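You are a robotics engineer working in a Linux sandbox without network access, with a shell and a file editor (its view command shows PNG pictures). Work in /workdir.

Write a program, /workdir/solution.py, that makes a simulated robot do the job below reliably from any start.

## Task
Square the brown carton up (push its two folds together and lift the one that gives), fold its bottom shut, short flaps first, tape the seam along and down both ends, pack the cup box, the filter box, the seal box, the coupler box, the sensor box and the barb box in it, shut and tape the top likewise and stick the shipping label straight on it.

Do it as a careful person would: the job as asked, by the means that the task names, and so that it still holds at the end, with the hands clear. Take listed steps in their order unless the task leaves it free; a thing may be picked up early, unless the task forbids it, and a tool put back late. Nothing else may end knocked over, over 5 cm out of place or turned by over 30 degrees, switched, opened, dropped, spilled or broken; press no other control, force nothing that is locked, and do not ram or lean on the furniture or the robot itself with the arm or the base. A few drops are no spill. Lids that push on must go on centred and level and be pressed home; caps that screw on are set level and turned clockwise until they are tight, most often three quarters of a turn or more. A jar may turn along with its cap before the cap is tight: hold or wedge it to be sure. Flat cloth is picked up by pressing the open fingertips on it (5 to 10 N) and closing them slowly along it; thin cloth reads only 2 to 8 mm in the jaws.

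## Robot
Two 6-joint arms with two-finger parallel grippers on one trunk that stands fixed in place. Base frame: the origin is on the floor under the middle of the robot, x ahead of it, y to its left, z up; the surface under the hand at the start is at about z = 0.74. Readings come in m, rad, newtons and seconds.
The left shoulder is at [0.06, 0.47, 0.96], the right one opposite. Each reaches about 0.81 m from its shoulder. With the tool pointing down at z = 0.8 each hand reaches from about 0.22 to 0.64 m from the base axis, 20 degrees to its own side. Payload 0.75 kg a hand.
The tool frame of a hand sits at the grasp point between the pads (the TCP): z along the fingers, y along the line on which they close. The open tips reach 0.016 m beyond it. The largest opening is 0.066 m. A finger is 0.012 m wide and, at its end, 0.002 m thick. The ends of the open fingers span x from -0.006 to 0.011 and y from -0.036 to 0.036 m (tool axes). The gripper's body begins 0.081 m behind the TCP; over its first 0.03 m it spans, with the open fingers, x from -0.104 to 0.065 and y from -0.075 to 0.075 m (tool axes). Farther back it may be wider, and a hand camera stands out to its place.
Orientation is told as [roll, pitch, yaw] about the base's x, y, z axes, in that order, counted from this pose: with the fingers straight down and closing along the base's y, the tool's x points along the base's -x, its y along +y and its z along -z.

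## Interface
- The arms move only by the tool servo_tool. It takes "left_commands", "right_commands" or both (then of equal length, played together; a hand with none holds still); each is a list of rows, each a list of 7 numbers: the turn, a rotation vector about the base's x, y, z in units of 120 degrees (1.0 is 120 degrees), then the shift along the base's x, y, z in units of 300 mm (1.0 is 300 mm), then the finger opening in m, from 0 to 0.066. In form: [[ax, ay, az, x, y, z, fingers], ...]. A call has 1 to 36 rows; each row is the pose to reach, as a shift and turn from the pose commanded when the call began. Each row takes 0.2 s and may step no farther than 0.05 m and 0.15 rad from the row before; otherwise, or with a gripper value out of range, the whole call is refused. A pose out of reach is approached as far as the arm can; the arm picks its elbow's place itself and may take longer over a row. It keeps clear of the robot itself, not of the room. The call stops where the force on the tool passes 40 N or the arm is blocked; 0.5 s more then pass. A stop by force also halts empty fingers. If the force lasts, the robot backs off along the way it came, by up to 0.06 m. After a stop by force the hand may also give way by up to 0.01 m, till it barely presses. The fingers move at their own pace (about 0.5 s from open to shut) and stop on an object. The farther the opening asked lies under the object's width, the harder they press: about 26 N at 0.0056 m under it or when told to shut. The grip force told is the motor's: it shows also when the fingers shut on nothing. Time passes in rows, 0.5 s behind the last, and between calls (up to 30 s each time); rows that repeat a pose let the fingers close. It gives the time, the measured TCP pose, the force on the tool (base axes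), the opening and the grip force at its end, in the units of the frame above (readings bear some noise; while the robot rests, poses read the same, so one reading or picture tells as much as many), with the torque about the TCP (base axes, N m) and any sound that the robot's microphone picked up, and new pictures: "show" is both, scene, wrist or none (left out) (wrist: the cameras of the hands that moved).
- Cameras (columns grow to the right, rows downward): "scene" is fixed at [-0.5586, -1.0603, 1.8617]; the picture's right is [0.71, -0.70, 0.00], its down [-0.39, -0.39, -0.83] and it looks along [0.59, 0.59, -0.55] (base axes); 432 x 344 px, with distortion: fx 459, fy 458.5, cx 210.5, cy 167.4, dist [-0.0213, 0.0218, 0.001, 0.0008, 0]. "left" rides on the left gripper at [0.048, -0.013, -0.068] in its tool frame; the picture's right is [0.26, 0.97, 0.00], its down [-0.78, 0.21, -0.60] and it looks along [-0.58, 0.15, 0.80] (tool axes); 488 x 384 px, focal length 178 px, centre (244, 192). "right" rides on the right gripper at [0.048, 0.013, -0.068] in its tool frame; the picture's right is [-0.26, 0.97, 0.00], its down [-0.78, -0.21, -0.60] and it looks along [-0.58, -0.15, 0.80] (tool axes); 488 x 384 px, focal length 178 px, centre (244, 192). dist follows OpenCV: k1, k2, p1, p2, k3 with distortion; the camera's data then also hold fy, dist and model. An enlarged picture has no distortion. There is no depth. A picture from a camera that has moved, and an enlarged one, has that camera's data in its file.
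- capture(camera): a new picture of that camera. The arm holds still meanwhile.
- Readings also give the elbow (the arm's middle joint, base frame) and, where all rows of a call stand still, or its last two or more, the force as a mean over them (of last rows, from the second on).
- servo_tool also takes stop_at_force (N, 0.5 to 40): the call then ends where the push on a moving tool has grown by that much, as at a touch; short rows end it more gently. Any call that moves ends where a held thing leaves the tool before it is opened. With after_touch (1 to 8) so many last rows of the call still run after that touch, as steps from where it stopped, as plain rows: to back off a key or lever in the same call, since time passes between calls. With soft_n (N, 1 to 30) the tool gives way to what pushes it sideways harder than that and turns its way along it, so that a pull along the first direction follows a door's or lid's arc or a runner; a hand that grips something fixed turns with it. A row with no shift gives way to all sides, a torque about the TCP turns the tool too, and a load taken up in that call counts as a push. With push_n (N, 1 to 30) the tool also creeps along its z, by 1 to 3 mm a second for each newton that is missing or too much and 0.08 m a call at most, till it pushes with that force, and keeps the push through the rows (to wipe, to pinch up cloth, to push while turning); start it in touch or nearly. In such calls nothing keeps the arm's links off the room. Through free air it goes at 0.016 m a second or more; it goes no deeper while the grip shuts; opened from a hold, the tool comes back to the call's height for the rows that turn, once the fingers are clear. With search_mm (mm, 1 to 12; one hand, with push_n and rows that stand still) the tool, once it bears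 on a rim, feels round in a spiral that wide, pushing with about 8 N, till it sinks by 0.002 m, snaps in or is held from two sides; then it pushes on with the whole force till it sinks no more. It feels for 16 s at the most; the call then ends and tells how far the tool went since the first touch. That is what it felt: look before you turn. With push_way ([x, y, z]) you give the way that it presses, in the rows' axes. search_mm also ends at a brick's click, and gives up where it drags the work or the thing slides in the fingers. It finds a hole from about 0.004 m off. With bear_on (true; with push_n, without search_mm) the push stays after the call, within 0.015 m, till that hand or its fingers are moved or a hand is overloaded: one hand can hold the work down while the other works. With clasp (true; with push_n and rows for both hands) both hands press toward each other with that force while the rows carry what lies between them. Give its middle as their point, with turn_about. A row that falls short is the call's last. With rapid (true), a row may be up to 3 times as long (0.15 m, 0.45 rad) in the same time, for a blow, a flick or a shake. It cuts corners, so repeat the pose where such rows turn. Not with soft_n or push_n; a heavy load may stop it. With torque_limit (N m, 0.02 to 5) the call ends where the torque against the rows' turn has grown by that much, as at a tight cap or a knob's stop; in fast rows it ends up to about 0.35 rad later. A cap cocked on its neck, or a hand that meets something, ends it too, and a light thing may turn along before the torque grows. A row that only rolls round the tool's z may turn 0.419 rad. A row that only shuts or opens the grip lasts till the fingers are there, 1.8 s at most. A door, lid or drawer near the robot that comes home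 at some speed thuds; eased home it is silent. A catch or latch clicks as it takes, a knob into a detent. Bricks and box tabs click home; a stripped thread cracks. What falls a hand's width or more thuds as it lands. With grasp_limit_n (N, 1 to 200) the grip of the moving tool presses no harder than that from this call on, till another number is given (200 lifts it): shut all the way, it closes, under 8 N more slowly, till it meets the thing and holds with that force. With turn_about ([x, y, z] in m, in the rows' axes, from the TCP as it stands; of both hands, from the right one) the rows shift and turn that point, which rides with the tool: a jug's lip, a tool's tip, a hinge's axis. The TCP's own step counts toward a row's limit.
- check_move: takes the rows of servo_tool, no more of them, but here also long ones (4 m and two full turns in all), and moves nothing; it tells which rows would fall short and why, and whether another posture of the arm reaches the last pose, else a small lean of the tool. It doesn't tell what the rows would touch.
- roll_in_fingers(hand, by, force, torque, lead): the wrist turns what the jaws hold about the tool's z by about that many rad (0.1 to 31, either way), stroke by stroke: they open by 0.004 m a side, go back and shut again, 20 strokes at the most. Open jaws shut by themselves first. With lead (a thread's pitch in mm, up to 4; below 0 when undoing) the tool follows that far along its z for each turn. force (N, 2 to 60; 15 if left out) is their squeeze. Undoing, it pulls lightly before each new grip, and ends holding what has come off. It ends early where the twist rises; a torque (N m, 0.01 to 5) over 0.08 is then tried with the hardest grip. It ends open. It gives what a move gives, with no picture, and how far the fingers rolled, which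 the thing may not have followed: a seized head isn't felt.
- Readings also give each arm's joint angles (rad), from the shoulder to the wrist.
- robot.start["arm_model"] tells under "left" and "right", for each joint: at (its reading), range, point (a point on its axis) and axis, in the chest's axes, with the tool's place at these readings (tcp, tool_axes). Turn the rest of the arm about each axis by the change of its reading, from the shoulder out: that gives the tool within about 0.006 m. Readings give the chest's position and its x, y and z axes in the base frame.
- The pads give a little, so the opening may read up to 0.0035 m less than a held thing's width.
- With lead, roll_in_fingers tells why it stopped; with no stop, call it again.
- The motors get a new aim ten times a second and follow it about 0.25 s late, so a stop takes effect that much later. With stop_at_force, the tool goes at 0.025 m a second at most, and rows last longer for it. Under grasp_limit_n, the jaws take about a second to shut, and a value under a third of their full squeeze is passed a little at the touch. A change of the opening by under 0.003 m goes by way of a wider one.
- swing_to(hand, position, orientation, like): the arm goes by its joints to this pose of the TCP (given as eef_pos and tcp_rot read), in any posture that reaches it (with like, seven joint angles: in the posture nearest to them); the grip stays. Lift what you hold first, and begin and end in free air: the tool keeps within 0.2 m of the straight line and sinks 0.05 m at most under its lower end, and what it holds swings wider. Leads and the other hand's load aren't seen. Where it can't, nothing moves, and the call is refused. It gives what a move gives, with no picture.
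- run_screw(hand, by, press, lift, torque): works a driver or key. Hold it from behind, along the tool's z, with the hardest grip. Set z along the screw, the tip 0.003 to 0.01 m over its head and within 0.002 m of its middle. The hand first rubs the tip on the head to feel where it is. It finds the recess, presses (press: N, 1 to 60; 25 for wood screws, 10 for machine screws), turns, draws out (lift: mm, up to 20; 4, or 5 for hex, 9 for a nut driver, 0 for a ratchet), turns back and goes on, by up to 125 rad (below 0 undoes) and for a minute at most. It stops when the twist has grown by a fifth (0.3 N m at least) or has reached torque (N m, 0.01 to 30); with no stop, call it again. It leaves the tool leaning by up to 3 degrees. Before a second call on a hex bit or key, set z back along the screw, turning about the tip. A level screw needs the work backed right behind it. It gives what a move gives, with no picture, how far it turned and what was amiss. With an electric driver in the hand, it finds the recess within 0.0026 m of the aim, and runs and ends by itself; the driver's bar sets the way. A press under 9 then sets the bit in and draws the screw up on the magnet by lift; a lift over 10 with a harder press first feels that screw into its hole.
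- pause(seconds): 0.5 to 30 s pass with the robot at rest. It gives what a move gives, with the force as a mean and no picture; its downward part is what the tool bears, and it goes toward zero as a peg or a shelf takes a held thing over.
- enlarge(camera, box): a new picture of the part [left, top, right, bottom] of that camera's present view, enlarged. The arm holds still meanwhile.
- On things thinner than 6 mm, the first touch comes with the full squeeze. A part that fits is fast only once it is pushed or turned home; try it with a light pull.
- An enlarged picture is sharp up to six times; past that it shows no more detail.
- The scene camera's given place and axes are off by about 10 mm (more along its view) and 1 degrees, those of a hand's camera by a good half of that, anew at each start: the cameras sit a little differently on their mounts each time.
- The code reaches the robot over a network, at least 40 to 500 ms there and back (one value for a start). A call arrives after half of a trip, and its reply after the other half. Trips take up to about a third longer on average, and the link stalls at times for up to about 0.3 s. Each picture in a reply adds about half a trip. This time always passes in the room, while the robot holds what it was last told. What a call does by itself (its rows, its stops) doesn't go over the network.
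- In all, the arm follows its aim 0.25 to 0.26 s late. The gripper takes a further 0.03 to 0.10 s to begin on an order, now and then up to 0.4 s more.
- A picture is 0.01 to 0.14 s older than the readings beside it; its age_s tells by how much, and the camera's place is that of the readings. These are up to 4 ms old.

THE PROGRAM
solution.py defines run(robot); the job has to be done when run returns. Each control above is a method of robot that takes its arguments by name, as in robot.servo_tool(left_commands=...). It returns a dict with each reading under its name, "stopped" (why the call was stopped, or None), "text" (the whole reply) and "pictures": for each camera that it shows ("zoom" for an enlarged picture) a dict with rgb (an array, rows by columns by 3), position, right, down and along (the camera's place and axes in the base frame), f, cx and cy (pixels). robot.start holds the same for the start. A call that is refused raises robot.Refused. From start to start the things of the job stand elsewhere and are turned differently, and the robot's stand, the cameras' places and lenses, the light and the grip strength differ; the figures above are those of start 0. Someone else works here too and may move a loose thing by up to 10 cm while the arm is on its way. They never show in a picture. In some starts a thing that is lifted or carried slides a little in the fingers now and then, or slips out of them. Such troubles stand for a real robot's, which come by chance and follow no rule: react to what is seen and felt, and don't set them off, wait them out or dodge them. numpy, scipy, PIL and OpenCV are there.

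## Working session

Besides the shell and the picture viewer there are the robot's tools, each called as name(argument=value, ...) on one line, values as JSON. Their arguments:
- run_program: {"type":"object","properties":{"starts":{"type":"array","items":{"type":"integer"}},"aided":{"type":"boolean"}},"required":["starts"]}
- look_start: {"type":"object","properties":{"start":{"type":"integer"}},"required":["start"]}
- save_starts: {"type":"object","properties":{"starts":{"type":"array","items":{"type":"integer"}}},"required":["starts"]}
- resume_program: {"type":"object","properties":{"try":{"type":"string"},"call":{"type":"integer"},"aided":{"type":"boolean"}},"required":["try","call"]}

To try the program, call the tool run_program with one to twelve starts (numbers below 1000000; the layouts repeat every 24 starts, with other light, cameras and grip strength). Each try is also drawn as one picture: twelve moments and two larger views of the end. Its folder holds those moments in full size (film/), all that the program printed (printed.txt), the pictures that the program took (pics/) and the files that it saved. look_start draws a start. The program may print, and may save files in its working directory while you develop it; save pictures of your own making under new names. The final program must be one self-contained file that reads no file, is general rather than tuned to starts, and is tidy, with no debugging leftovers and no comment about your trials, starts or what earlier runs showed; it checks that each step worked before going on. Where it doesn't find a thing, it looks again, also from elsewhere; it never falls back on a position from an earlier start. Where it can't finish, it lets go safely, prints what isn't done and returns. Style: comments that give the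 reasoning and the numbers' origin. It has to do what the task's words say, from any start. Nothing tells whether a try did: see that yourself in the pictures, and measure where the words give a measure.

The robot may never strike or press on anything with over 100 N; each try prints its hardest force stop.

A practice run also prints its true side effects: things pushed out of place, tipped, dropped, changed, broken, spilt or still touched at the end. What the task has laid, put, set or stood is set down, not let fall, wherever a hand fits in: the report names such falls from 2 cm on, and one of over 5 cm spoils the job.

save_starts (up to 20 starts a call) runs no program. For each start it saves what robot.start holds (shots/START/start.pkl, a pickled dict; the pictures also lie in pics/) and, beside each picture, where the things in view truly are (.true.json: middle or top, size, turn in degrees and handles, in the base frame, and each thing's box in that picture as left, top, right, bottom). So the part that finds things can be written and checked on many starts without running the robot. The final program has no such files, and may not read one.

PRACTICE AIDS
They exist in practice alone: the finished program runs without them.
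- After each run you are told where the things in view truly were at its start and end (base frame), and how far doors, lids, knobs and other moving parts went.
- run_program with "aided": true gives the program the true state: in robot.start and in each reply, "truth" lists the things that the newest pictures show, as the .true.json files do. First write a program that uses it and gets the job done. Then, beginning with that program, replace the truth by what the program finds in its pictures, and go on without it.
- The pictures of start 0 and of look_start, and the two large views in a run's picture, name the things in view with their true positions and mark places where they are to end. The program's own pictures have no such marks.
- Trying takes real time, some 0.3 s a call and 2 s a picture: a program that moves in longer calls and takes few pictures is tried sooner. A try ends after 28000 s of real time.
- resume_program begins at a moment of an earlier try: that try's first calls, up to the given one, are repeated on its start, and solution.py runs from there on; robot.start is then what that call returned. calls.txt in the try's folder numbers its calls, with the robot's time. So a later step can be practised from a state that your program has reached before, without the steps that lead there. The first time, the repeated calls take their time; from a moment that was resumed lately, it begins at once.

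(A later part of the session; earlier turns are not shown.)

```bash
cd /workdir; sed -n 1,450p src/50_job.py
```

```text
# ---------------------------------------------------------------- the job

# Where the fingertips go to look at a thing: back toward the robot, out to the arm's own side,
# and up, as shares of the distance. The later ones serve when the thing is not found.
VANTAGES = np.array([[-.25, .7, .75], [-.15, .35, 1.05], [.1, .9, .85]])
ABOVE = np.array([[-.3, 0, 1], [-.5, .3, 1.7], [-.1, -.2, 1.6]])
PARKED = Posture(np.array([.1, -.45, 1.9, 0, 1.5, .1]), WIDE)
LABEL_SPOT = -0.025, -0.036
PEEL = np.array([[-.03, 0, .003], [-.04, 0, .02]])
CREASE = 2.7  # N at the fingertips that fold a flap


def one_finger(point, R, gap, side, push=ZERO):
    """The pose that puts the fingertip which lies toward side on the point."""
    return Pose(point - R[:, 1] * np.sign(R[:, 1] @ side) * (gap / 2 + 0.001), R, gap, push)


def on_label(middle, yaw, tilt, gap=0.0):
    """The right fingers on the near right corner of a label whose near third is bent up by tilt.

    They come from the side, as the wrist would be too near the shoulder in line with the label.
    """
    bend = spin(1, np.radians(tilt))
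    corner = bend @ [-0.025, -0.022, 0] - LABEL_LENGTH / 6 * EX
    return Pose(middle + yawed(yaw) @ corner, yawed(yaw) @ bend @ axes(yawed(55)[:, 0], y=UP), gap)


class Job(Rig):
    """The steps of the job. Each begins by looking, so that it can be run again after a mishap."""

    def __init__(self, robot):
        super().__init__(robot)
        self.edge = self.carton = self.label = self.box_home = None
        self.gun = self.gun_home = self.gun_axes = self.seat = self.handle = None
        self.shear, self.flaps = 2.0, np.zeros(2)
        self.boxes = {}
        self.ceiling = FEEDER  # top of the highest thing that the hands have to pass over

    def both(self, pose_of, values):
        return {arm: [pose_of(arm.side, value) for value in values] for arm in self.arms}

    def reach(self, paths):
        self.approach(paths, self.ceiling + 0.025)

    def park(self, arms):
        self.travel({arm: PARKED for arm in arms}, self.ceiling + 0.025)

    # ------------------------------------------------------------ looking

    def view(self, arms, target, vantage):
        goals = {}
        for arm in arms:
            away = vantage * [1, arm.side, 1]
            R = axes(-away, -EX) @ spin(1, 0.1)  # keeps the thing off the picture's upper edge
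            goals[arm] = Posture(arm.solve(Pose(target + away, R, WIDE)), WIDE)
            goals[arm] = goals[arm]._replace(q=arm.raised(goals[arm].q, self.ceiling + 0.025))
        self.travel(goals, self.ceiling + 0.025)
        return self.look(arms)

    def seek(self, name, arms, target, vantages, colour, shape, guess, pitch, span, enough=0.6):
        """Finds a thing near where it was last, or else farther off and from more places."""
        views = []
        for vantage, wider in zip(vantages, (1, 1.5, 2)):
            views = views[-2:] + self.view(arms, target, vantage)
            for reach in (pitch[:2], wider * np.array(span[:2])):
                values, quality = find(views, colour, shape, guess, pitch, np.r_[reach, span[2:]])
                if quality > enough:
                    return values
        raise Mishap('the %s is not to be seen as it should be' % name)

    def see_sleeve(self):
        middle = self.carton.at(-HALF_WIDTH * cos(self.shear), 0, HALF_WIDTH * sin(self.shear))
        *spot, self.shear = self.seek(
            'carton', self.arms, middle, 0.33 * VANTAGES, 'carton', sleeve, [*self.carton.spot, self.shear],
            [.03, .03, 10, 25], [.12, .15, 20, 75], 0.75)
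        self.carton = Stand(*spot, TABLE)

    def see_carton(self, shut=False):
        """Finds the standing carton and, unless they are known to be shut, the angles of its flaps."""
        rim, count = self.carton.rim, 3 if shut else 5

        def shape(x, y, azimuth, short=90, long=90):
            return Stand(x, y, azimuth, rim).faces(min(short, 90), min(long, 90))

        values = self.seek('carton', self.arms, self.carton.at(0, 0, -0.03), 0.32 * VANTAGES, 'carton', shape,
                           [*self.carton.spot, *self.flaps][:count], [.025, .025, 10, 15, 15][:count],
                           [.125, .125, 40, 0, 0][:count], 0.75)
        self.carton = Stand(*values[:3], rim)
        self.flaps = np.full(2, 90.0) if shut else np.minimum(values[3:], 90)

    def see_gun(self):
        self.gun = self.seek('tape gun', [self.right], np.r_[self.gun[:2], GUN_LEVEL], 0.24 * ABOVE, 'red',
                             lying_gun, self.gun, [.02, .02, 12], [.14, .14, 48])

    def see_label(self):
        self.label = self.seek('label', [self.right], np.r_[self.label[:2], FEEDER], 0.15 * ABOVE, 'white',
                               flat_label, self.label, [.02, .02, 15], [.12, .12, 30])

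    def see_box(self, name):
        self.boxes[name] = self.seek(
            name + ' box', [self.left], np.r_[self.boxes[name][:2], BOARD], 0.19 * ABOVE, BOXES[name],
            small_box(BOXES[name]), self.boxes[name], [.012, .012, 30], [.12, .12, 90], 0.5)

    def survey(self):
        """Calibrates the arms and finds everything on the table."""
        for arm in self.arms:
            self.anchor(arm)
        views = []
        for q in CALIBRATION:
            self.travel({arm: Posture(q + arm.offset, WIDE) for arm in self.arms}, 0.9)
            views += self.look(self.arms)
        doubt = calibrate(self.arms, views)
        for arm in self.arms:
            arm.adopt(Posture(CALIBRATION[-1] + arm.offset, WIDE))
            arm.grey = grey_of([view for view in views if view.arm is arm])
        if doubt > 0.003:
            raise Mishap('the cameras saw too little to calibrate the arms')
        self.chart(views[:2] + views[-2:])

    def chart(self, views):
        """Searches the whole of the table that the arms reach, in views from high above."""
        left, right = views[::2], views[1::2]
        self.edge = table_edge(views[:2])
        spot, _ = find(views, 'carton', lambda *v: sleeve(*v, 2), [.45, .1, 90], [.05, .05, 15], [.15, .25, 30])
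        self.carton = Stand(*spot, TABLE)
        self.gun, _ = find(right, 'red', lying_gun, [.45, -.3, 0], [.025, .025, 20], [.175, .225, 20])
        self.label, _ = find(right, 'white', flat_label, [.48, -.47, 0], [.025, .025, 20], [.175, .2, 20])
        # Shadows and the floor can pass for black or white, so the bright colours show where the board is.
        board = np.median([find(left, colour, small_box(colour), [.5, .4, 0], [.02, .02, 45], [.26, .28, 0])[0]
                           for colour in ('green', 'red', 'yellow')], axis=0) * [1, 1, 0]
        for name, colour in BOXES.items():
            spot, _ = find(left, colour, small_box(colour), board, [.02, .02, 45], [.16, .16, 0])
            self.boxes[name], _ = find(left, colour, small_box(colour), spot, [.01, .01, 30], [0, 0, 90])

    # ------------------------------------------------------------ choosing places

    def inside_edge(self, margin):
        return self.edge[0] + 0.03 * self.edge[1] + margin

    def room(self, points):
        """How far these points keep from the gun and from the board under the boxes, in plan."""
        gun = np.array([GUN_ROLL, ZERO, GUN_GRIP, [-.235, .034, 0], [-.29, .034, 0]]) - GUN_GRIP
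        discs = [(c, r) for c, r in zip(placed([gun], *self.gun)[0], [.057, .02, 0, 0, 0])]
        discs += [(spot, 0.06) for spot in self.boxes.values()]
        return min(norm(np.array(points)[:, :2] - c[:2], axis=1).min() - r for c, r in discs)

    def squaring_spot(self):
        """A place for the flat carton with room for a hand at each fold, and near the robot."""
        def merit(spot):
            flat, far = Stand(*spot, TABLE), -END - 2 * HALF_WIDTH
            points = [flat.at(s, n) for s in (END, far) for n in np.linspace(-.13, .13, 7)]
            points += [flat.at(s, n) for s in (END + .025, far - .055) for n in (-.03, .03)]
            feeder = norm(flat.at(far - 0.08, 0)[:2] - self.label[:2]) - 0.11  # from the right camera
            return (min(self.room(points), feeder, 0.02) - 0.1 * abs(spot[0] - 0.4)
                    - 0.05 * abs(spot[1] - 0.12) - 0.0005 * abs(spot[2] - 90))

        nearest = max(0.36, self.inside_edge(0.09))
        return np.array(max(itertools.product(nearest + np.arange(0, .07, .02), np.arange(-.04, .25, .01),
                                              (82, 90, 98)), key=merit))

    def taping_spot(self):
        """The seam has to lie square to the right arm for the gun to reach down both ends."""
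        x = max(0.39, self.inside_edge(0.11))
        shoulder = self.right.shoulder
        y = max(shoulder[1] + np.sqrt(0.575 ** 2 - (x - shoulder[0]) ** 2), self.gun[1] + 0.245)
        return np.array([x, y, 90 + heading([x, y] - shoulder[:2])])

    def packing_spot(self):
        """As near to the left arm as leaves its hand room between the spread flaps and the boxes."""
        x = max(0.37, self.inside_edge(0.065))
        y = min(spot[1] - 0.155 - np.sqrt(max(0, 0.11 ** 2 - max(0, spot[0] - x - HALF_WIDTH) ** 2))
                for spot in self.boxes.values())
        shoulder = self.left.shoulder
        return np.array([x, np.clip(y, shoulder[1] - np.sqrt(0.575 ** 2 - (x - shoulder[0]) ** 2), 0.1), 90])

    # ------------------------------------------------------------ squaring up

    def slide_flat(self, spot):
        """Slides the flat carton along the table under two fingertips."""
        def pressing(side, t, height=0.0, force=6):
            flat = self.carton.toward(spot, t)
            point = flat.at(0.06, 0, 0.008) if side > 0 else flat.at(-0.09, 0, 0.012)
            return Pose(point + height * UP, flat.leaning(20 * side - 5, -12, -flat.n), 0, -force * UP)

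        self.reach(self.both(lambda side, t: pressing(side, t, 0.05, 0), (0, 1)))
        self.move(self.both(lambda side, v: pressing(side, 0, *v), ((0, 0), (0, 6))), 0.012)
        self.move(self.both(pressing, np.linspace(0, 1, 5)), 0.008, rest=2)
        self.move(self.both(lambda side, v: pressing(side, 1, *v), ((0, 0), (0.06, 0))), 0.015)

    def square_up(self):
        self.see_sleeve()
        spot = self.squaring_spot()
        for leeway in ([.015, .01, 4], [.02, .015, 8]):
            if self.shear < 10 and (abs(self.carton.spot - spot) > leeway).any():
                self.slide_flat(spot)
                self.carton = Stand(*spot, TABLE)
                self.see_sleeve()
        for height in (0.007, 0.0055, 0.0085):
            if self.shear < 12:
                self.crack_open(height)
                self.see_sleeve()
        if 12 <= self.shear < 72:
            self.open_sleeve(np.clip(self.carton.spot[1] - spot[1] + 0.12, 0, 0.12))
            self.see_sleeve()
        if not 72 <= self.shear < 108:
            raise Mishap('the carton is not square')

    def crack_open(self, height):
        """Pushes the two folds together and lifts the right one, till the creases take a set.

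        The flat carton lies only 3 mm off its dead point, so it gives only if the fingertips'
        corners meet each fold between its two layers. The right corners are set at this height.
        """
        flat = self.carton
        # Over the gun's roll the right hand has to stand straighter, or its camera would rest on it.
        crowded = self.room([flat.at(-END - 2 * HALF_WIDTH - out, 0) for out in (0.07, 0.11)]) < 0.04

        def hand(side, angle=2.0, squeeze=0.0, down=0.0, out=-0.004, up=0.0):
            lean = ramp(angle, [10, 60], [16, 32])
            if crowded and side < 0 and angle < 5:
                lean = ramp(out, [0, 0.014], [12.5, 7])
            left = flat.at(0.11, 0, 0.012 * sin(lean))
            right = flat.at(-0.11 - 0.16 * cos(angle), 0, 0.16 * (sin(angle) - sin(2)) + height)
            R = flat.leaning(side * lean, 0, side * flat.s)
            return Pose((left if side > 0 else right) + 0.006 * R[:, 0] + flat.way(side * out, 0, up), R, 0.04,
                        side * squeeze * unit(right - left) - down * (side > 0) * UP)

        def arc(force, *angles):
            """Returns how far apart the folds then are; the hands flex unseen by 1.1 mm a newton."""
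            self.move(self.both(lambda side, angle: hand(side, angle, force * ramp(angle, [25, 45], [1, .5]), 4),
                                angles), 0.005, rest=2)
            return norm(self.left.now().p - self.right.now().p) + 0.0011 * force

        self.reach(self.both(lambda side, up: hand(side, out=0.014, up=up), (0.07, 0)))
        self.move(self.both(lambda side, up: hand(side, out=0.014, up=up), (0.004,)), 0.012)
        self.feel_table()
        level = hand(-1).p[2]
        for out in (0.016, 0.012, 0.009, 0.006, 0.003, 0):  # creeping up, with the height put right at each step
            self.move({self.left: hand(1, out=out, up=0.003 + out / 4), self.right: hand(-1, out=out)}, 0.003, rest=1)
            height += 0.7 * (level - self.right.now().p[2]) * (out > 0)
        self.move(self.both(lambda side, down: hand(side, down=down), (4,)), rest=1)
        # By 25 degrees the folds have come 9 mm closer, unless the carton merely tilts or has slipped.
        apart = arc(8, 2)
        arc(8, 10, 18)
        for force in (8, 11, 14, 17):
            closer = apart - arc(force, 25)
            if closer > 0.005:
                break
        if 0.005 < closer < 0.022:
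            self.ceiling, self.shear = TABLE + 0.1, 26.0
            arc(force, 35, 45, 55, 60, 50, 40, 30)
        else:
            arc(4, 15, 6)
        self.move({arm: [shifted(arm.pose, flat.way(arm.side * out, 0, up), push=ZERO)
                         for out, up in ((0, 0), (0.015, 0.003), (0.025, 0.06))] for arm in self.arms}, 0.008)

    def open_sleeve(self, slide):
        """Takes the right fold on along its arc, well past square: the card springs back by half.

        The left fingers stand against their fold as a stop, and slide the carton toward the right
        arm. The right ones straddle theirs, so that it cannot slip up past them.
        """
        flat, first, fork = self.carton, self.shear, 0.04

        def hand(side, angle, share=1.0):
            left = flat.at(0.11 - slide * ramp(angle, [first + 10, 90], [0, 1]), 0)
            right = left + flat.way(-0.22 - 0.16 * cos(angle), 0, 0.16 * sin(angle))
            push = share * side * 3.5 * unit(right - left)
            if side > 0:
                R = flat.leaning(ramp(angle, [30, 100], [20, 52]), 0, -flat.n)
                return Pose(left + flat.way(0.003, 0, ramp(angle, [30, 90], [.003, .008])), R, 0.002, push)
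            lean = ramp(angle, [20, 70, 135], [30, 45, 25])
            R, slope = flat.leaning(-lean, 0, -flat.n), max(angle, 90 - lean)
            inset = fork * (cos(lean) + sin(lean) * cos(slope) / sin(slope)) - 2 * SKIN
            return one_finger(right + flat.way(inset, 0, 3 * SKIN), R, fork, flat.s,
                              push if angle < 115 else push * UP)

        def beside(side, out, up):
            return shifted(hand(side, first, 0), flat.way(side * out, 0, up))

        arcs = self.both(hand, np.linspace(first, 112, 10))
        self.reach({arm: [beside(arm.side, 0.015, 0.07)] + arcs[arm] for arm in self.arms})
        self.move(self.both(lambda side, out: beside(side, out, out / 5), (0.015, 0)), 0.008)
        self.ceiling = TABLE + 2 * (HALF_WIDTH + SKIN)
        self.move(arcs, 0.008)
        self.move({self.left: [shifted(self.left.pose, flat.way(*by), push=ZERO)
                               for by in ((.04, 0, .03), (.25, 0, .15))], self.right: hand(-1, 116)}, 0.02)
        self.move({self.right: [hand(-1, angle) for angle in (125, 132, 138)]}, 0.006, rest=5)
        back = [shifted(hand(-1, angle, 0), flat.way(0, 0, ramp(angle, [90, 135], [.025, 0])))
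                for angle in range(135, 80, -10)]
        self.move({self.right: back + [shifted(back[-1], flat.way(-0.03, 0, 0.04))]}, 0.008)
        self.carton, self.shear = Stand(*flat.at(-slide, 0)[:2], flat.spot[2], TABLE), 84.0

    def feel_table(self):
        """Presses the fingertips on the table: the cameras leave an arm's height a few mm off."""
        self.move({arm: shifted(arm.pose, (TABLE - arm.pose.p[2]) * UP, push=-4 * UP) for arm in self.arms},
                  0.004, rest=2)
        for arm in self.arms:
            p, R = arm.now()[:2]
            lowest = p[2] - 0.006 * abs(R[2, 0]) - arm.gap / 2 * abs(R[2, 1])
            arm.shoulder[2] += np.clip(TABLE - lowest, -0.006, 0.006)
            arm.adopt(arm.posture)

    # ------------------------------------------------------------ carrying the carton

    def carry(self, hold, shares, force):
        """Clasps the end walls, lifts the carton a little, and takes it through hold(side, share)."""
        def clasp(side, share, lift=0.0, out=0.0, squeeze=force):
            pose, s = hold(side, share)
            return shifted(pose, lift * UP + side * out * s, push=-side * squeeze * s)

        way = self.both(lambda side, share: clasp(side, share, 0.012), shares)
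        self.reach({arm: [clasp(arm.side, 0, 0.07, 0.03, 0)] + way[arm] for arm in self.arms})
        self.move(self.both(lambda side, out: clasp(side, 0, 0, out, 0), (0.018,)), 0.02)
        self.move(self.both(lambda side, squeeze: clasp(side, 0, 0, 0, squeeze), (0, force)), 0.005, rest=2)
        if norm(self.left.now().p - self.right.now().p) < 2 * END - 0.012:
            raise Mishap('the carton is not between the hands')
        self.move(way, 0.009)
        self.move(self.both(lambda side, v: clasp(side, 1, 0, *v), ((0, force), (0.003, 0))), 0.004, rest=2)
        self.move(self.both(lambda side, v: clasp(side, 1, *v, 0), ((0.005, 0.025), (0.07, 0.04))), 0.012)

    def stand_up(self):
        """Rolls the lying carton away from the robot onto its top flaps."""
        self.see_sleeve()
        lying, slant = self.carton, cos(self.shear) / sin(self.shear)
        start = Stand(*lying.at(-HALF_WIDTH * slant, 0)[:2], lying.spot[2], TABLE)
        spot = np.array([max(0.39, self.inside_edge(0.11)), max(0.0, self.gun[1] + 0.31), 90])

        def hold(side, share):
            now, roll = start.toward(spot, share), 90 * share
            M = turned(now.s, roll)
            middle = now.at(0, 0, 0.083 * cos(roll) + 0.128 * sin(roll))
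            R = M @ now.leaning(side * (70 + 19.9 * share), 0, -UP)
            return Pose(middle + M @ now.way(side * END - 0.035 * slant, -0.005, 0.035), R, 0.055), now.s

        self.carry(hold, np.linspace(0, 1, 7), 5)
        self.carton, self.ceiling = Stand(*spot, UPSIDE_DOWN), UPSIDE_DOWN + FLAP

    def pinch(self, stand, end, angle, gap):
        """The fingers astride a short flap, from above and leaning a little toward the robot."""
        along = stand.way(-end * sin(angle), 0, cos(angle))
        return Pose(stand.on_short(end, angle, 0.05), axes(sin(15) * stand.n - cos(15) * along, -stand.n), gap)

    def pinch_short_flaps(self, paths):
        self.reach({arm: [backed(path[0], 0.06, gap=0.05)] + path for arm, path in paths.items()})
        self.move({arm: path[0]._replace(gap=0.05) for arm, path in paths.items()}, 0.02)
        self.move({arm: path[0] for arm, path in paths.items()}, rest=3)

    def release_flaps(self):
        self.grip(self.arms, 0.04)
        self.move({arm: backed(arm.pose, 0.06) for arm in self.arms}, 0.02)

    def bring_to_gun(self):
        """Lifts the open carton by its short flaps to the taping place."""
        self.see_carton()
        start, spot, short = self.carton, self.taping_spot(), self.flaps[0]
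        if (abs(start.spot - spot) < [.02, .02, 6]).all():
            return

        def hold(side, v):
            share, angle, lift = v
            return shifted(self.pinch(start.toward(spot, share), side, angle, 0), lift * UP)

        way = [(0, angle, 0) for angle in np.linspace(short, 0, 4)]
        way += [(share, 0, 0.012) for share in np.linspace(0, 1, 9)]
        way += [(1, 0, 0)]
        self.pinch_short_flaps(self.both(hold, way))
        self.ceiling = start.rim + FLAP
        self.move(self.both(hold, way), 0.008)
        self.release_flaps()
        self.carton, self.flaps[0] = Stand(*spot, start.rim), short / 2

    def turn_back(self):
        """Brings the taped carton's ends round to face the arms, the only way that both can roll it."""
        self.see_carton(shut=True)
        start, spot = self.carton, self.packing_spot()
        spot[:2] = max(spot[0], self.inside_edge(0.1)), max(spot[1], self.gun[1] + 0.3)

        def hold(side, share):
            now = start.toward(spot, share)
            R = now.leaning(20 * side, -25 * (side < 0), side * now.s)
            return Pose(now.at(side * (END + 0.005), 0, -0.028), R, 0.03), now.s

        self.carry(hold, np.linspace(0, 1, 9), 4)
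        self.carton = Stand(*spot, UPSIDE_DOWN)

    def turn_over(self):
        self.see_carton(shut=True)
        start, spot = Stand(*self.carton.spot, TABLE), self.packing_spot()
        before = 0.11  # height of the grip, which lies near the centre of gravity
        after = UPSIDE_DOWN + SKIN - TABLE - before

        def hold(side, share):
            now, roll = start.toward(spot, share), 180 * share
            height = 0.083 * sin(roll) + max(before * cos(roll), -after * cos(roll))
            tilt = ramp(share, [0, 1], [20, -30])  # keeps the wrists above the things on the table
            R = turned(now.s, roll) @ axes(now.way(-side * cos(tilt), 0, -sin(tilt)), UP)
            return Pose(now.at(side * END, 0, height + 0.04 * sin(roll)), R, 0.06), now.s

        self.carry(hold, np.linspace(0, 1, 13), 6)
        self.carton, self.flaps, self.ceiling = Stand(*spot, UPRIGHT), np.zeros(2), UPRIGHT + FLAP

    # ------------------------------------------------------------ folding and taping

    def fold_short_flaps(self):
        """Pushes both short flaps down against each other; the right fingers then hold both."""
        c = self.carton

        def pushing(side, angle, off=0.0, force=CREASE):
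            push = -force * c.way(side * cos(angle), 0, sin(angle))
            if side > 0:
                return Pose(c.on_short(1, angle, 0.055, off + 0.006, 0.02), c.leaning(42, 0, -UP), 0.05, push)
            R = c.leaning(ramp(angle, [0, 80], [0, -25]), ramp(angle, [20, 80], [-30, -21]), -c.n)
            return one_finger(c.on_short(-1, angle, 0.06, off + 0.003, 0.02), R, 0.06, -c.s, push)

        first = min(self.flaps[0], 0)
        arcs = self.both(pushing, (15, 30, 45, 60, 75, 88))
        self.reach({arm: [shifted(pushing(arm.side, first, 0.015, 0), 0.05 * UP)] + arcs[arm] for arm in self.arms})
        self.move(self.both(lambda side, off: pushing(side, first, off, 0), (0.015, 0)), 0.012)
        self.move(arcs, 0.006)
        R = self.right.pose.R
        self.move({self.right: [one_finger(c.at(0.045, 0.02, 0.018), R, 0.06, c.s, -CREASE * UP),
                                one_finger(c.at(0.05, 0.02), R, 0.06, c.s, -CREASE * UP)]}, 0.006)
        self.move({self.left: [shifted(self.left.pose, c.way(*by), push=ZERO) for by in ((.02, 0, .03), (.12, 0, .06))],
                   self.right: self.right.pose._replace(push=-4 * UP)}, 0.02)

    def on_near_flap(self, angle, off=0.0, force=1.35 * CREASE):
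        """The right fingers lie in their arm's own plane, so that the wrist can pass through straight."""
        c = self.carton
        point, lean = c.on_long(-1, angle, 0.06, 0.006 + off, 0.02), ramp(angle, [-45, 0], [70, 40])
        R = axes(sin(lean) * unit((point - self.right.shoulder) * [1, 1, 0]) - cos(lean) * UP, -UP)
        return Pose(point, R, 0.02, force * c.way(0, cos(angle), -sin(angle)))

    def fold_long_flaps(self):
        """Folds the near long flap shut over the short ones, and the far one part of the way.

        A crease is stiffer than the carton is heavy, so a lone push would only shove the carton.
        The left hand bends the far flap in a pinch, till it keeps the short ones down, and holds
        against the right hand's push on the near flap.
        """
        c, left, right, first, near = self.carton, self.left, self.right, self.flaps[1], self.on_near_flap

        def pinching(angle, gap=0.0, push=ZERO):
            along = c.way(0, -sin(angle), cos(angle))
            R = axes(-cos(25) * c.s - sin(25) * along, -along)
            return Pose(c.on_long(1, angle, 0.048, 0, 0.08), R, gap, push)

        bend = [pinching(angle) for angle in np.linspace(first, 40, 8)]
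        self.glide(left, [], [backed(bend[0], 0.07, gap=0.04)] + bend + [pinching(60)])
        self.move({left: pinching(first, 0.04)}, 0.018)
```

```bash
cd /workdir; sed -n 450,887p src/50_job.py
```

```text
        self.move({left: pinching(first, 0.04)}, 0.018)
        self.grip([left], 0)
        self.move({left: bend}, 0.006)
        arc = [near(angle) for angle in np.linspace(first + 15, 90, 8)]
        self.move({right: backed(right.pose, 0.04)}, 0.015)
        self.glide(right, [c.at(0.02, -0.05, 0.125), near(first, 0.04).p + 0.06 * UP], [near(first, 0.03, 0)] + arc)
        self.move({left: [pinching(50), pinching(60)], right: near(first, 0, 0)}, 0.01)
        self.move({right: arc, left: [pinching(60, 0, -pose.push * [1, 1, 0]) for pose in arc]}, 0.006)
        self.flaps = np.array([88.0, 55.0])  # to which they would spring back
        self.move({left: [pinching(angle) for angle in (50, 40, 30)]}, 0.008)
        self.grip([left], 0.04)
        self.move({left: backed(left.pose, 0.07)}, 0.015)

    def refold_near_flap(self):
        """Once creased, a flap that has sprung back gives to a lone push."""
        arc = [self.on_near_flap(angle, 0, ramp(angle, [50, 90], [0, CREASE])) for angle in range(30, 91, 10)]
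        self.ceiling = self.carton.rim + FLAP
        self.park([self.left])
        self.reach({self.right: [shifted(arc[0], 0.04 * UP)] + arc})
        self.move({self.right: arc}, 0.006)

    def hold_seam(self):
        """Shuts the far flap, and has the left fingers take both long flaps over from the right ones."""
        c, left, right = self.carton, self.left, self.right

        def far(angle, off=0.0):
            return Pose(c.on_long(1, angle, 0.05, 0.006 + off, 0.08),
                        c.leaning(25, ramp(angle, [30, 90], [25, 8]), c.s), 0.01, -ramp(angle, [30, 90], [0, 5]) * UP)

        arc = [far(angle) for angle in range(30, 91, 10)]
        self.glide(left, [], [shifted(far(30, 0.03), c.way(0.06, 0, 0.03))] + arc)
        self.move({left: far(30, 0.03)}, 0.015)
        self.move({left: arc}, 0.006)
        # The far finger stays put while the other one crosses the seam and comes down beyond it.
        spot, R = c.at(0.08, 0.034, SKIN), left.pose.R
        self.move({left: [one_finger(spot, R, gap, c.n, -5 * UP) for gap in np.linspace(0.01, WIDE, 12)]})
        self.move({left: one_finger(spot, c.leaning(40, 0, c.s), WIDE, c.n, -12 * UP)}, 0.005)
        self.move({right: [shifted(right.pose, c.way(*by), push=ZERO)
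                           for by in ((0, -.03, .05), (-.1, -.05, .12))]}, 0.015)
        if abs(c.local(left.now().p)[2] - SKIN) > 0.012:
            raise Mishap('the flaps are not down')
        self.carton = Stand(*self.seek(
            'shut carton', [right], c.at(-0.02, 0), 0.27 * VANTAGES, 'carton',
            lambda *spot: Stand(*spot, c.rim).faces(90, 90), c.spot, [.01, .01, 4], [.04, .04, 12], 0.7), c.rim)
        self.ceiling = c.rim + 0.01

    def gun_strayed(self):
        return (abs(self.gun - self.gun_home) > [0.02, 0.02, 10]).any()

    def shut_on_gun(self, grasp):
        self.move({self.right: grasp._replace(gap=0.05, push=ZERO)}, 0.015, rest=1)
        self.grip([self.right], 0)
        if not NARROWEST['tape gun'] < self.right.gap < 0.033:
            raise Mishap('the tape gun is not in the hand')

    def release_gun(self):
        self.grip([self.right], 0.05)
        self.move({self.right: backed(self.right.pose, 0.08)}, 0.02)

    def fetch_gun(self):
        """Finds the gun, and brings it back to its own place if it has fallen or been pushed."""
        right = self.right

        def grasp(spot, push=ZERO):
            return Pose(np.r_[spot[:2], GUN_LEVEL + GUN_GRIP[2]], yawed(spot[2]) @ GUN_IN_HAND, 0, push)

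        for _ in range(3):
            self.see_gun()
            if self.gun_home is None:
                self.gun_home = self.gun.copy()
            if not self.gun_strayed():
                return
            way = [grasp(self.gun), grasp(self.gun, 2 * UP), grasp(self.gun_home, 2 * UP), grasp(self.gun_home)]
            self.reach({right: [backed(way[0], 0.08, gap=0.05)] + way})
            self.shut_on_gun(way[0])
            self.move({right: way}, 0.008)
            self.release_gun()
            self.gun = self.gun_home.copy()
        raise Mishap('the tape gun is not in its place')

    def take_gun(self):
        right = self.right
        self.fetch_gun()
        self.hold_gun(0, 0, 0, 0)
        way = self.gun_way()
        right.unload()
        self.travel({right: Posture(right.solve(backed(way[0], 0.08), -1), 0.05)}, self.ceiling + 0.025)
        self.shut_on_gun(shifted(way[0], -0.005 * UP))
        right.holds, right.spot = 'tape gun', self.gun
        self.hold_gun(0, 0, 0, 0)
        self.move({right: way}, 0.009)
        self.handle = right.gap

    def hold_gun(self, *seat):
        """Tells the right arm where the gun sits in its fingers."""
        right, self.seat = self.right, np.array(seat, float)
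        right.point, self.gun_axes = seated_gun(*seat)
        right.load = GUN_WEIGHT, right.point + self.gun_axes @ GUN_MIDDLE
        right.hull = np.vstack([HULL, right.point + GUN_HULL @ self.gun_axes.T])

    def see_seat(self):
        view, = self.look([self.right])
        self.hold_gun(*gun_seat(view, self.right.now(), self.seat))

    def wielding(self, roller, G, push=ZERO):
        """The hand's pose for this place of the roller and these axes of the gun."""
        R = G @ self.gun_axes.T
        return Pose(roller - R @ self.right.point, R, 0, push)

    def gun_way(self):
        """Poses from where the gun lies to just before the carton's right end, low over the table.

        It rears up on its nose first: lifted level, its weight would twist it in any grip under
        27 N. It starts rolled by 12 degrees, or the wrist could not be bent the way that taping needs.
        """
        (*spot, yaw), point = self.gun_home, self.right.point
        nose = np.r_[spot, GUN_LEVEL] + yawed(yaw) @ (GUN_HULL[0] - GUN_GRIP * [1, 1, 0])
        poses = []
        for share in np.linspace(0, 1, 9):
            G = yawed(yaw - 35 * share ** 2) @ turned(EY, 45 * share) @ turned(EX, 12 + 48 * share)
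            poses.append(self.wielding(nose - G @ GUN_HULL[0] - 0.004 * share * UP, G, -1.0 * UP))
        a, b = shifted(poses[-1], 0.025 * UP, push=ZERO), self.roller(-END - ROLLER - 0.025, -0.03, -45)
        for share in np.linspace(0, 1, 7):
            pose = between(shifted(a, a.R @ point), shifted(b, b.R @ point), share)
            poses.append(shifted(pose, -pose.R @ point))
        return poses

    def put_gun_back(self):
        c, right, way = self.carton, self.right, self.gun_way()[::-1]
        s, n, z = c.local(right.pose.p + right.pose.R @ right.point)
        if s > -END - ROLLER - 0.015 and abs(n) < 0.05:
            out = shifted(right.pose, 0.015 * np.sign(s) * (z < 0) * c.s, push=ZERO)
            self.move({right: [out, shifted(out, max(0, 0.05 - z) * UP), self.roller(min(s, 0), 0.05, 0),
                               self.roller(-END - 0.045, 0.04, -35)]}, 0.02)
        else:
            way = way[np.argmin([norm(pose.R - right.pose.R) for pose in way]):]
        self.move({right: way}, 0.009)
        down = shifted(right.pose, -0.005 * UP, push=ZERO)
        right.unload()
        self.move({right: down}, rest=1)
        self.release_gun()

    def return_gun(self):
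        if self.right.holds:
            self.see_seat()
            self.put_gun_back()
        self.move({self.left: [backed(self.left.pose, 0), backed(self.left.pose, 0.06)]}, 0.012)
        self.fetch_gun()
        self.gun_home = None

    def roller(self, s, z, lean, skew=0.0, push=ZERO):
        """The gun's roller in the seam's plane. The handle leans toward the left arm; skew lifts the wrist."""
        c = self.carton
        x, y = -c.way(sin(lean), 0, cos(lean)), c.way(-cos(lean), 0, sin(lean))
        return self.wielding(c.at(s, 0, z), turned(c.s, skew) @ np.column_stack([x, y, np.cross(x, y)]), push)

    def feel_pry(self, way):
        """The fingers part by about 0.27 mm for each degree that the handle turns between them."""
        self.hold_gun(*self.seat[:3], way * max(0, self.right.gap - self.handle - 0.0002) / 0.00027)

    def roll(self, stations, inward):
        """Rolls through stations (as roller takes them) on one face of the carton, pressing inward.

        The tape takes from 4.3 N on. The arm presses as hard as meant only if it is aimed at the
        very spot where it is stopped, so the aim follows the face, and the gun as it gives way.
        """
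        c, right, depth = self.carton, self.right, 0.0
        for s, z, *angles in stations:
            push = ramp(abs(self.seat[3]), [8, 16, 26], [6, 5, 4.5]) * inward
            self.move({right: shifted(self.roller(s, z, *angles, push=push), depth * inward)}, 0.004)
            p, R = right.now()[:2]
            self.feel_pry(np.sign(np.cross(push, R @ right.point) @ R[:, 2]))
            depth = np.clip((p + R @ right.point - c.at(s, 0, z)) @ inward, -0.015, 0.015)
        return depth

    def ease(self):
        """Stops pressing, and takes back the turn by which the hand made up for the gun's."""
        right = self.right
        R = right.pose.R @ yawed(self.seat[3])
        self.move({right: right.pose._replace(R=R, push=ZERO)}, 0.006)
        self.feel_pry(np.sign(self.seat[3]))

    def start_tape(self, leg):
        """Rolls the tape up the right end and to the middle of the seam. Tells whether it ran.

        On the end the gun leans far from the wall, which shortens the lever that pries it from the
        fingers; any farther, and its roll would meet the table.
        """
        c, right, roller = self.carton, self.right, self.roller
        wall, top = END + ROLLER, SKIN + ROLLER
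        self.see_seat()
        self.move({right: [roller(-wall - 0.012, -leg, -50), roller(-wall, -leg, -50)]}, 0.01)
        depth = self.roll([(-wall, z, -50) for z in (-leg, -leg, *np.linspace(-leg, -0.002, 6))], c.s)
        self.ease()
        first = -0.107 + max(0, depth - 0.003)  # just past the edge as felt, less what the hand flexes
        self.move({right: [roller(depth - wall, 0.022, -35), roller(first, 0.022, 5), roller(first, top, 5)]}, 0.005)
        self.heard = ''
        self.roll([(s, top, 5) for s in (first, first, -0.08, -0.04, 0)], -UP)
        if self.heard.count('rip') >= 3:  # the roll rips once for every 20 mm or so
            return True
        self.ease()
        self.move({right: [roller(0, 0.04, 5), roller(-wall - 0.03, 0.04, -35)]}, 0.02)
        return False

    def run_tape(self):
        """Tapes from low on the right end, along the seam and down the left end, and cuts the tape."""
        c, left, right, roller = self.carton, self.left, self.right, self.roller
        wall, top = END + ROLLER, SKIN + ROLLER
        # The roller stays above the walls' middle. At the upright carton's left end the hand would
        # meet the robot's platform, unless it stands steeper and its wrist is lifted.
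        leg, steep, skew = (0.038, 68, 10) if c.rim < UPSIDE_DOWN else (0.046, 78, 0)
        if not any(self.start_tape(leg) for _ in range(2)):
            raise Mishap('no tape came off the roll')
        # Half the seam holds the flaps now; the left hand makes way and steadies the carton.
        aside = Pose(c.at(0.02, 0.066, SKIN), c.leaning(25, 35, c.s), 0)
        self.roll([(0, top, -20)], -UP)
        self.move({left: [shifted(left.pose, up * UP, push=ZERO) for up in (0, 0.04)]}, 0.01)
        self.glide(left, [aside.p + c.way(0.06, 0.02, 0.04)], [shifted(aside, 0.02 * UP), aside])
        self.move({left: [aside, aside._replace(push=-12 * UP)]}, 0.01, rest=2)
        top -= self.roll([(s, top, lean) for s, lean in ((0, 10), (0.04, 12), (0.08, 20), (0.109, 25))], -UP)
        self.ease()
        # The soft arm trails, so the roller goes round the edge in the air, or it would stick on it.
        self.move({right: [roller(END, top + 0.007, 30), roller(wall + 0.008, top + 0.004, 50),
                           roller(wall + 0.008, -0.006, 75, skew), roller(wall, -0.006, 78, skew)]}, 0.005)
        wall -= self.roll([(wall, z, ramp(z, [-leg, -0.006], [steep, 78]), skew)
                           for z in (-0.006, -0.006, *np.linspace(-0.006, -leg, 5))], -c.s)
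        self.ease()
        # Tipping the gun up brings its blade, 0.0266 m from the roller's axis, against the tape.
        self.move({right: [roller(wall + max(0, 0.0266 * cos(lean + 23) - ROLLER), -leg, lean, push=-2.5 * c.s)
                           for lean in range(50, 29, -5)]}, 0.004)
        self.move({right: [roller(wall + 0.005, -leg, 30), roller(wall + 0.025, -leg, 30)]}, 0.006)
        self.feel_pry(np.sign(self.seat[3]))

    def check_tape(self):
        """Looks along the seam from above both ends, between the fingers."""
        self.see_carton(shut=True)
        c = self.carton
        self.reach(self.both(lambda side, s: Pose(c.at(side * s, -0.014, 0.035), c.leaning(0, -22, side * c.s), WIDE),
                             [0.17]))
        if not all([taped(view, c) for view in self.look(self.arms)]):
            raise Mishap('the tape does not cover the whole seam')

    def shut_and_tape(self):
        self.see_carton()
        if self.flaps[1] < 30:
            self.fold_short_flaps()
            self.fold_long_flaps()
        else:
            self.refold_near_flap()
        self.hold_seam()
        if not self.attempt('pick up the tape gun', self.take_gun, [self.right]):
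            raise Mishap('the tape gun cannot be picked up')
        self.move({self.left: self.left.pose}, rest=2)  # presses anew, in case a stop has eased it
        self.run_tape()
        self.attempt('put the tape gun back', self.return_gun, self.arms)
        self.check_tape()

    # ------------------------------------------------------------ packing

    def spread_flaps(self):
        """Bends all four flaps outward: the hand is as wide as the opening."""
        self.see_carton()
        c = self.carton
        arcs = self.both(lambda side, angle: self.pinch(c, side, angle, 0.008),
                         [*np.linspace(self.flaps[0], -75, 6), -60, -45, -38])
        self.pinch_short_flaps(arcs)
        self.move(arcs, 0.007)
        self.release_flaps()

        def pushing(side, angle, off=0.0, force=4.0):
            return Pose(c.on_long(side, angle, 0.058, -0.005 - off, 0.005 * side),
                        c.leaning(35 * side, 0, side * c.s), 0.002, force * c.way(0, side * cos(angle), sin(angle)))

        arcs = self.both(pushing, (-15, -30, -45, -60, -75, -85))
        self.reach({arm: [shifted(pushing(arm.side, 0, 0.02, 0), 0.06 * UP)] + arcs[arm] for arm in self.arms})
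        self.move(self.both(lambda side, off: pushing(side, 0, off, 0), (0.02, 0)), 0.015)
        self.move(arcs, 0.006, rest=2)
        self.move(self.both(lambda side, angle: pushing(side, angle, 0.01, 0), (-60, -45, -20)), 0.01)
        self.move({arm: shifted(arm.pose, 0.07 * UP) for arm in self.arms})
        self.flaps = np.array([-33.0, -42.0])
        self.see_carton()
        if self.flaps.max() > -18:
            raise Mishap('the flaps do not stay spread')
        self.ceiling = UPRIGHT + FLAP * cos(self.flaps.max())
        self.park([self.right])

    def in_carton(self, s, n):
        """The left hand on a box on the carton's floor, leaning toward the middle of the opening."""
        c = self.carton
        return Pose(c.at(s, n, TABLE + 0.027 - UPRIGHT), c.leaning(-170 * s, -250 * n, c.s), 0.027)

    def box_grasp(self, x, y, yaw):
        c, point, long_way = self.carton, np.array([x, y, BOARD + 0.016]), yawed(yaw)[:, 0]
        s, n, _ = c.local(point)
        away = c.way(s - np.clip(s, -0.155, 0.155), n - np.clip(n, -HALF_WIDTH, HALF_WIDTH))
        outward = (point - self.left.shoulder) * [1, 1, 0]
        if away.any():
            # Near the flaps the hand leans away and turns its narrower side to them; far out it leans to reach.
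            z = (-UP - ramp(norm(away), [.07, .12], [.27, 0]) * unit(away)
                 + ramp(norm(outward), [.592, .67, .72], [0, .37, .7]) * unit(outward))
            facing = -away if norm(away) < 0.14 else c.s - EX
        else:  # it has slipped out over the carton
            z, facing = self.in_carton(s, n).R[:, 2], c.s
        return Pose(point, axes(z, long_way * np.sign(long_way @ facing)), 0.062)

    def pack(self, name):
        """Sets a box into its own place of three rows of two, with room for a finger between them."""
        left, c = self.left, self.carton
        row, file = divmod(list(BOXES).index(name), 2)
        place = self.in_carton(-0.052 + 0.062 * row, 0.029 - 0.058 * file)
        self.see_box(name)
        if norm(self.boxes[name][:2] - place.p[:2]) < 0.008:
            return
        grasp = self.box_grasp(*self.boxes[name])
        self.reach({left: [backed(grasp, 0.1), grasp]})
        self.move({left: grasp}, 0.02, rest=1)
        self.grip([left], place.gap)
        if not 0.031 < left.gap < 0.046:
            raise Mishap('the %s box is not in the hand' % name)
        left.holds, left.spot, self.box_home = 'box', self.boxes[name], left.pose
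        self.move({left: backed(left.pose, 0.12)}, 0.02)
        left.hull = np.vstack([HULL, [[.028, 0, .025], [-.028, 0, .025]]])
        self.set_box_down(place)
        self.boxes[name] = np.r_[place.p[:2], c.spot[2]]
        if not covered(*self.look([left]), place.p, c.spot[2]):
            raise Mishap('the %s box is not in its place' % name)

    def set_box_down(self, place):
        left = self.left
        self.reach({left: [backed(place, 0.18), place]})
        self.move({left: place}, 0.018, rest=1)
        left.unload()
        self.grip([left], 0.048)
        self.move({left: backed(left.pose, 0.17)})

    # ------------------------------------------------------------ the label

    def take_label(self):
        right = self.right
        self.see_label()
        middle, yaw = np.r_[self.label[:2], FEEDER - 0.005], self.label[2]
        pinch = on_label(middle, yaw, 12, 0.03)
        self.reach({right: [shifted(backed(pinch, 0.04), 0.09 * UP), pinch]})
        self.move({right: [backed(pinch, 0.04), pinch]}, 0.012)
        self.grip([right], 0)
        self.move({right: [on_label(middle + yawed(yaw) @ by, yaw, 12) for by in PEEL]}, 0.004)
        self.move({right: shifted(right.pose, 0.12 * UP)}, 0.015)

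    def lay_label(self):
        c, left, right = self.carton, self.left, self.right
        middle, yaw = c.at(*LABEL_SPOT, SKIN), c.spot[2] - 180
        way = [on_label(middle + c.way(-ahead, 0, up), yaw, 36)
               for ahead, up in ((.028, .1), (.028, .058), (.012, .04), (.003, .02), (0, .004))]
        self.reach({right: way})
        self.move({right: way}, 0.005)
        press = Pose(middle - 0.025 * c.s, c.leaning(20, 35, c.s), 0)
        self.reach({left: [backed(press, 0.07), press]})
        self.move({left: [press, press._replace(push=-8 * UP)]}, 0.01, rest=2)
        self.grip([right], 0.012)
        self.move({right: [shifted(right.pose, c.way(*by)) for by in ((.02, -.02, .012), (.028, -.028, .03))]}, 0.004)
        self.move({left: [backed(left.pose, 0), backed(left.pose, 0.07)]}, 0.012)
        self.park([left])

    def press_label(self):
        c, right = self.carton, self.right
        dabs = []
        for s, n in itertools.product((-.019, 0, .019), (-.027, -.009, .009, .027)):
            dab = Pose(c.at(*LABEL_SPOT, SKIN) + c.way(s, n), c.leaning(0, -12, -c.n), 0.055)
            dabs += [shifted(dab, 0.012 * UP), dab, *[dab._replace(push=-12 * UP)] * 3, dab, shifted(dab, 0.012 * UP)]
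        self.reach({right: [shifted(dabs[0], 0.04 * UP), dabs[-1]]})
        self.move({right: dabs}, 0.012)
        self.move({right: backed(right.pose, 0.06)})

    def stick_label(self):
        self.see_carton(shut=True)
        self.take_label()
        self.lay_label()
        self.press_label()
        self.see_carton(shut=True)
        middle, yaw = self.carton.at(*LABEL_SPOT, SKIN), self.carton.spot[2]
        spot = self.seek('label', [self.right], middle, 0.15 * ABOVE, 'white', lambda *v: flat_label(*v, middle[2]),
                         [*middle[:2], yaw], [.02, .02, 15], [.04, .04, 30])
        if norm(spot[:2] - middle[:2]) > 0.03 or abs(spot[2] - yaw) > 8:
            raise Mishap('the label is not straight on the carton')

    def steps(self):
        return [('look over the table', self.survey), ('square the carton up', self.square_up),
                ('stand it bottom up', self.stand_up), ('bring it to the gun', self.bring_to_gun),
                ('shut and tape the bottom', self.shut_and_tape), ('bring it between the arms', self.turn_back),
                ('turn it over', self.turn_over), ('spread the top flaps', self.spread_flaps),
                *[('pack the %s box' % name, lambda name=name: self.pack(name)) for name in BOXES],
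                ('bring it to the gun again', self.bring_to_gun), ('shut and tape the top', self.shut_and_tape),
                ('stick the label on', self.stick_label), ('take the hands away', lambda: self.park(self.arms))]

    # ------------------------------------------------------------ when a step fails

    def let_go(self, arms):
        """Eases off, puts back what is still held, and draws the hands clear."""
        for arm in arms:
            if arm.holds and arm.gap < NARROWEST[arm.holds]:
                arm.spot[:2] = arm.now().p[:2]
                arm.unload()
        self.move({arm: arm.pose._replace(push=ZERO, gap=arm.pose.gap if arm.holds else max(arm.gap, 0.025))
                   for arm in arms}, rest=2)
        low = [arm for arm in arms if arm.pose.p[2] < self.ceiling + 0.02 and not arm.holds]
        if low:
            self.move({arm: backed(arm.pose, 0.05) for arm in low}, 0.01)
        if self.right.holds:
            self.put_gun_back()
        if self.left.holds:
            self.set_box_down(self.box_home)
        self.park(arms)
        for arm in arms:
            self.anchor(arm)

    def succeeds(self, name, step):
        try:
            step()
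        except (Mishap, self.robot.Refused) as trouble:
            print('Trying to %s: %s.' % (name, trouble))
            return False
        return True

    def attempt(self, name, step, arms):
        for _ in range(3):
            if self.succeeds(name, step):
                return True
            if not any(self.succeeds('let go', lambda: self.let_go(arms)) for _ in range(3)):
                break
        return False


def run(robot):
    job = Job(robot)
    steps = job.steps()
    while steps and job.attempt(*steps[0], job.arms):
        steps.pop(0)
    print('Not done: %s.' % '; '.join(name for name, _ in steps) if steps else 'Done.')
```

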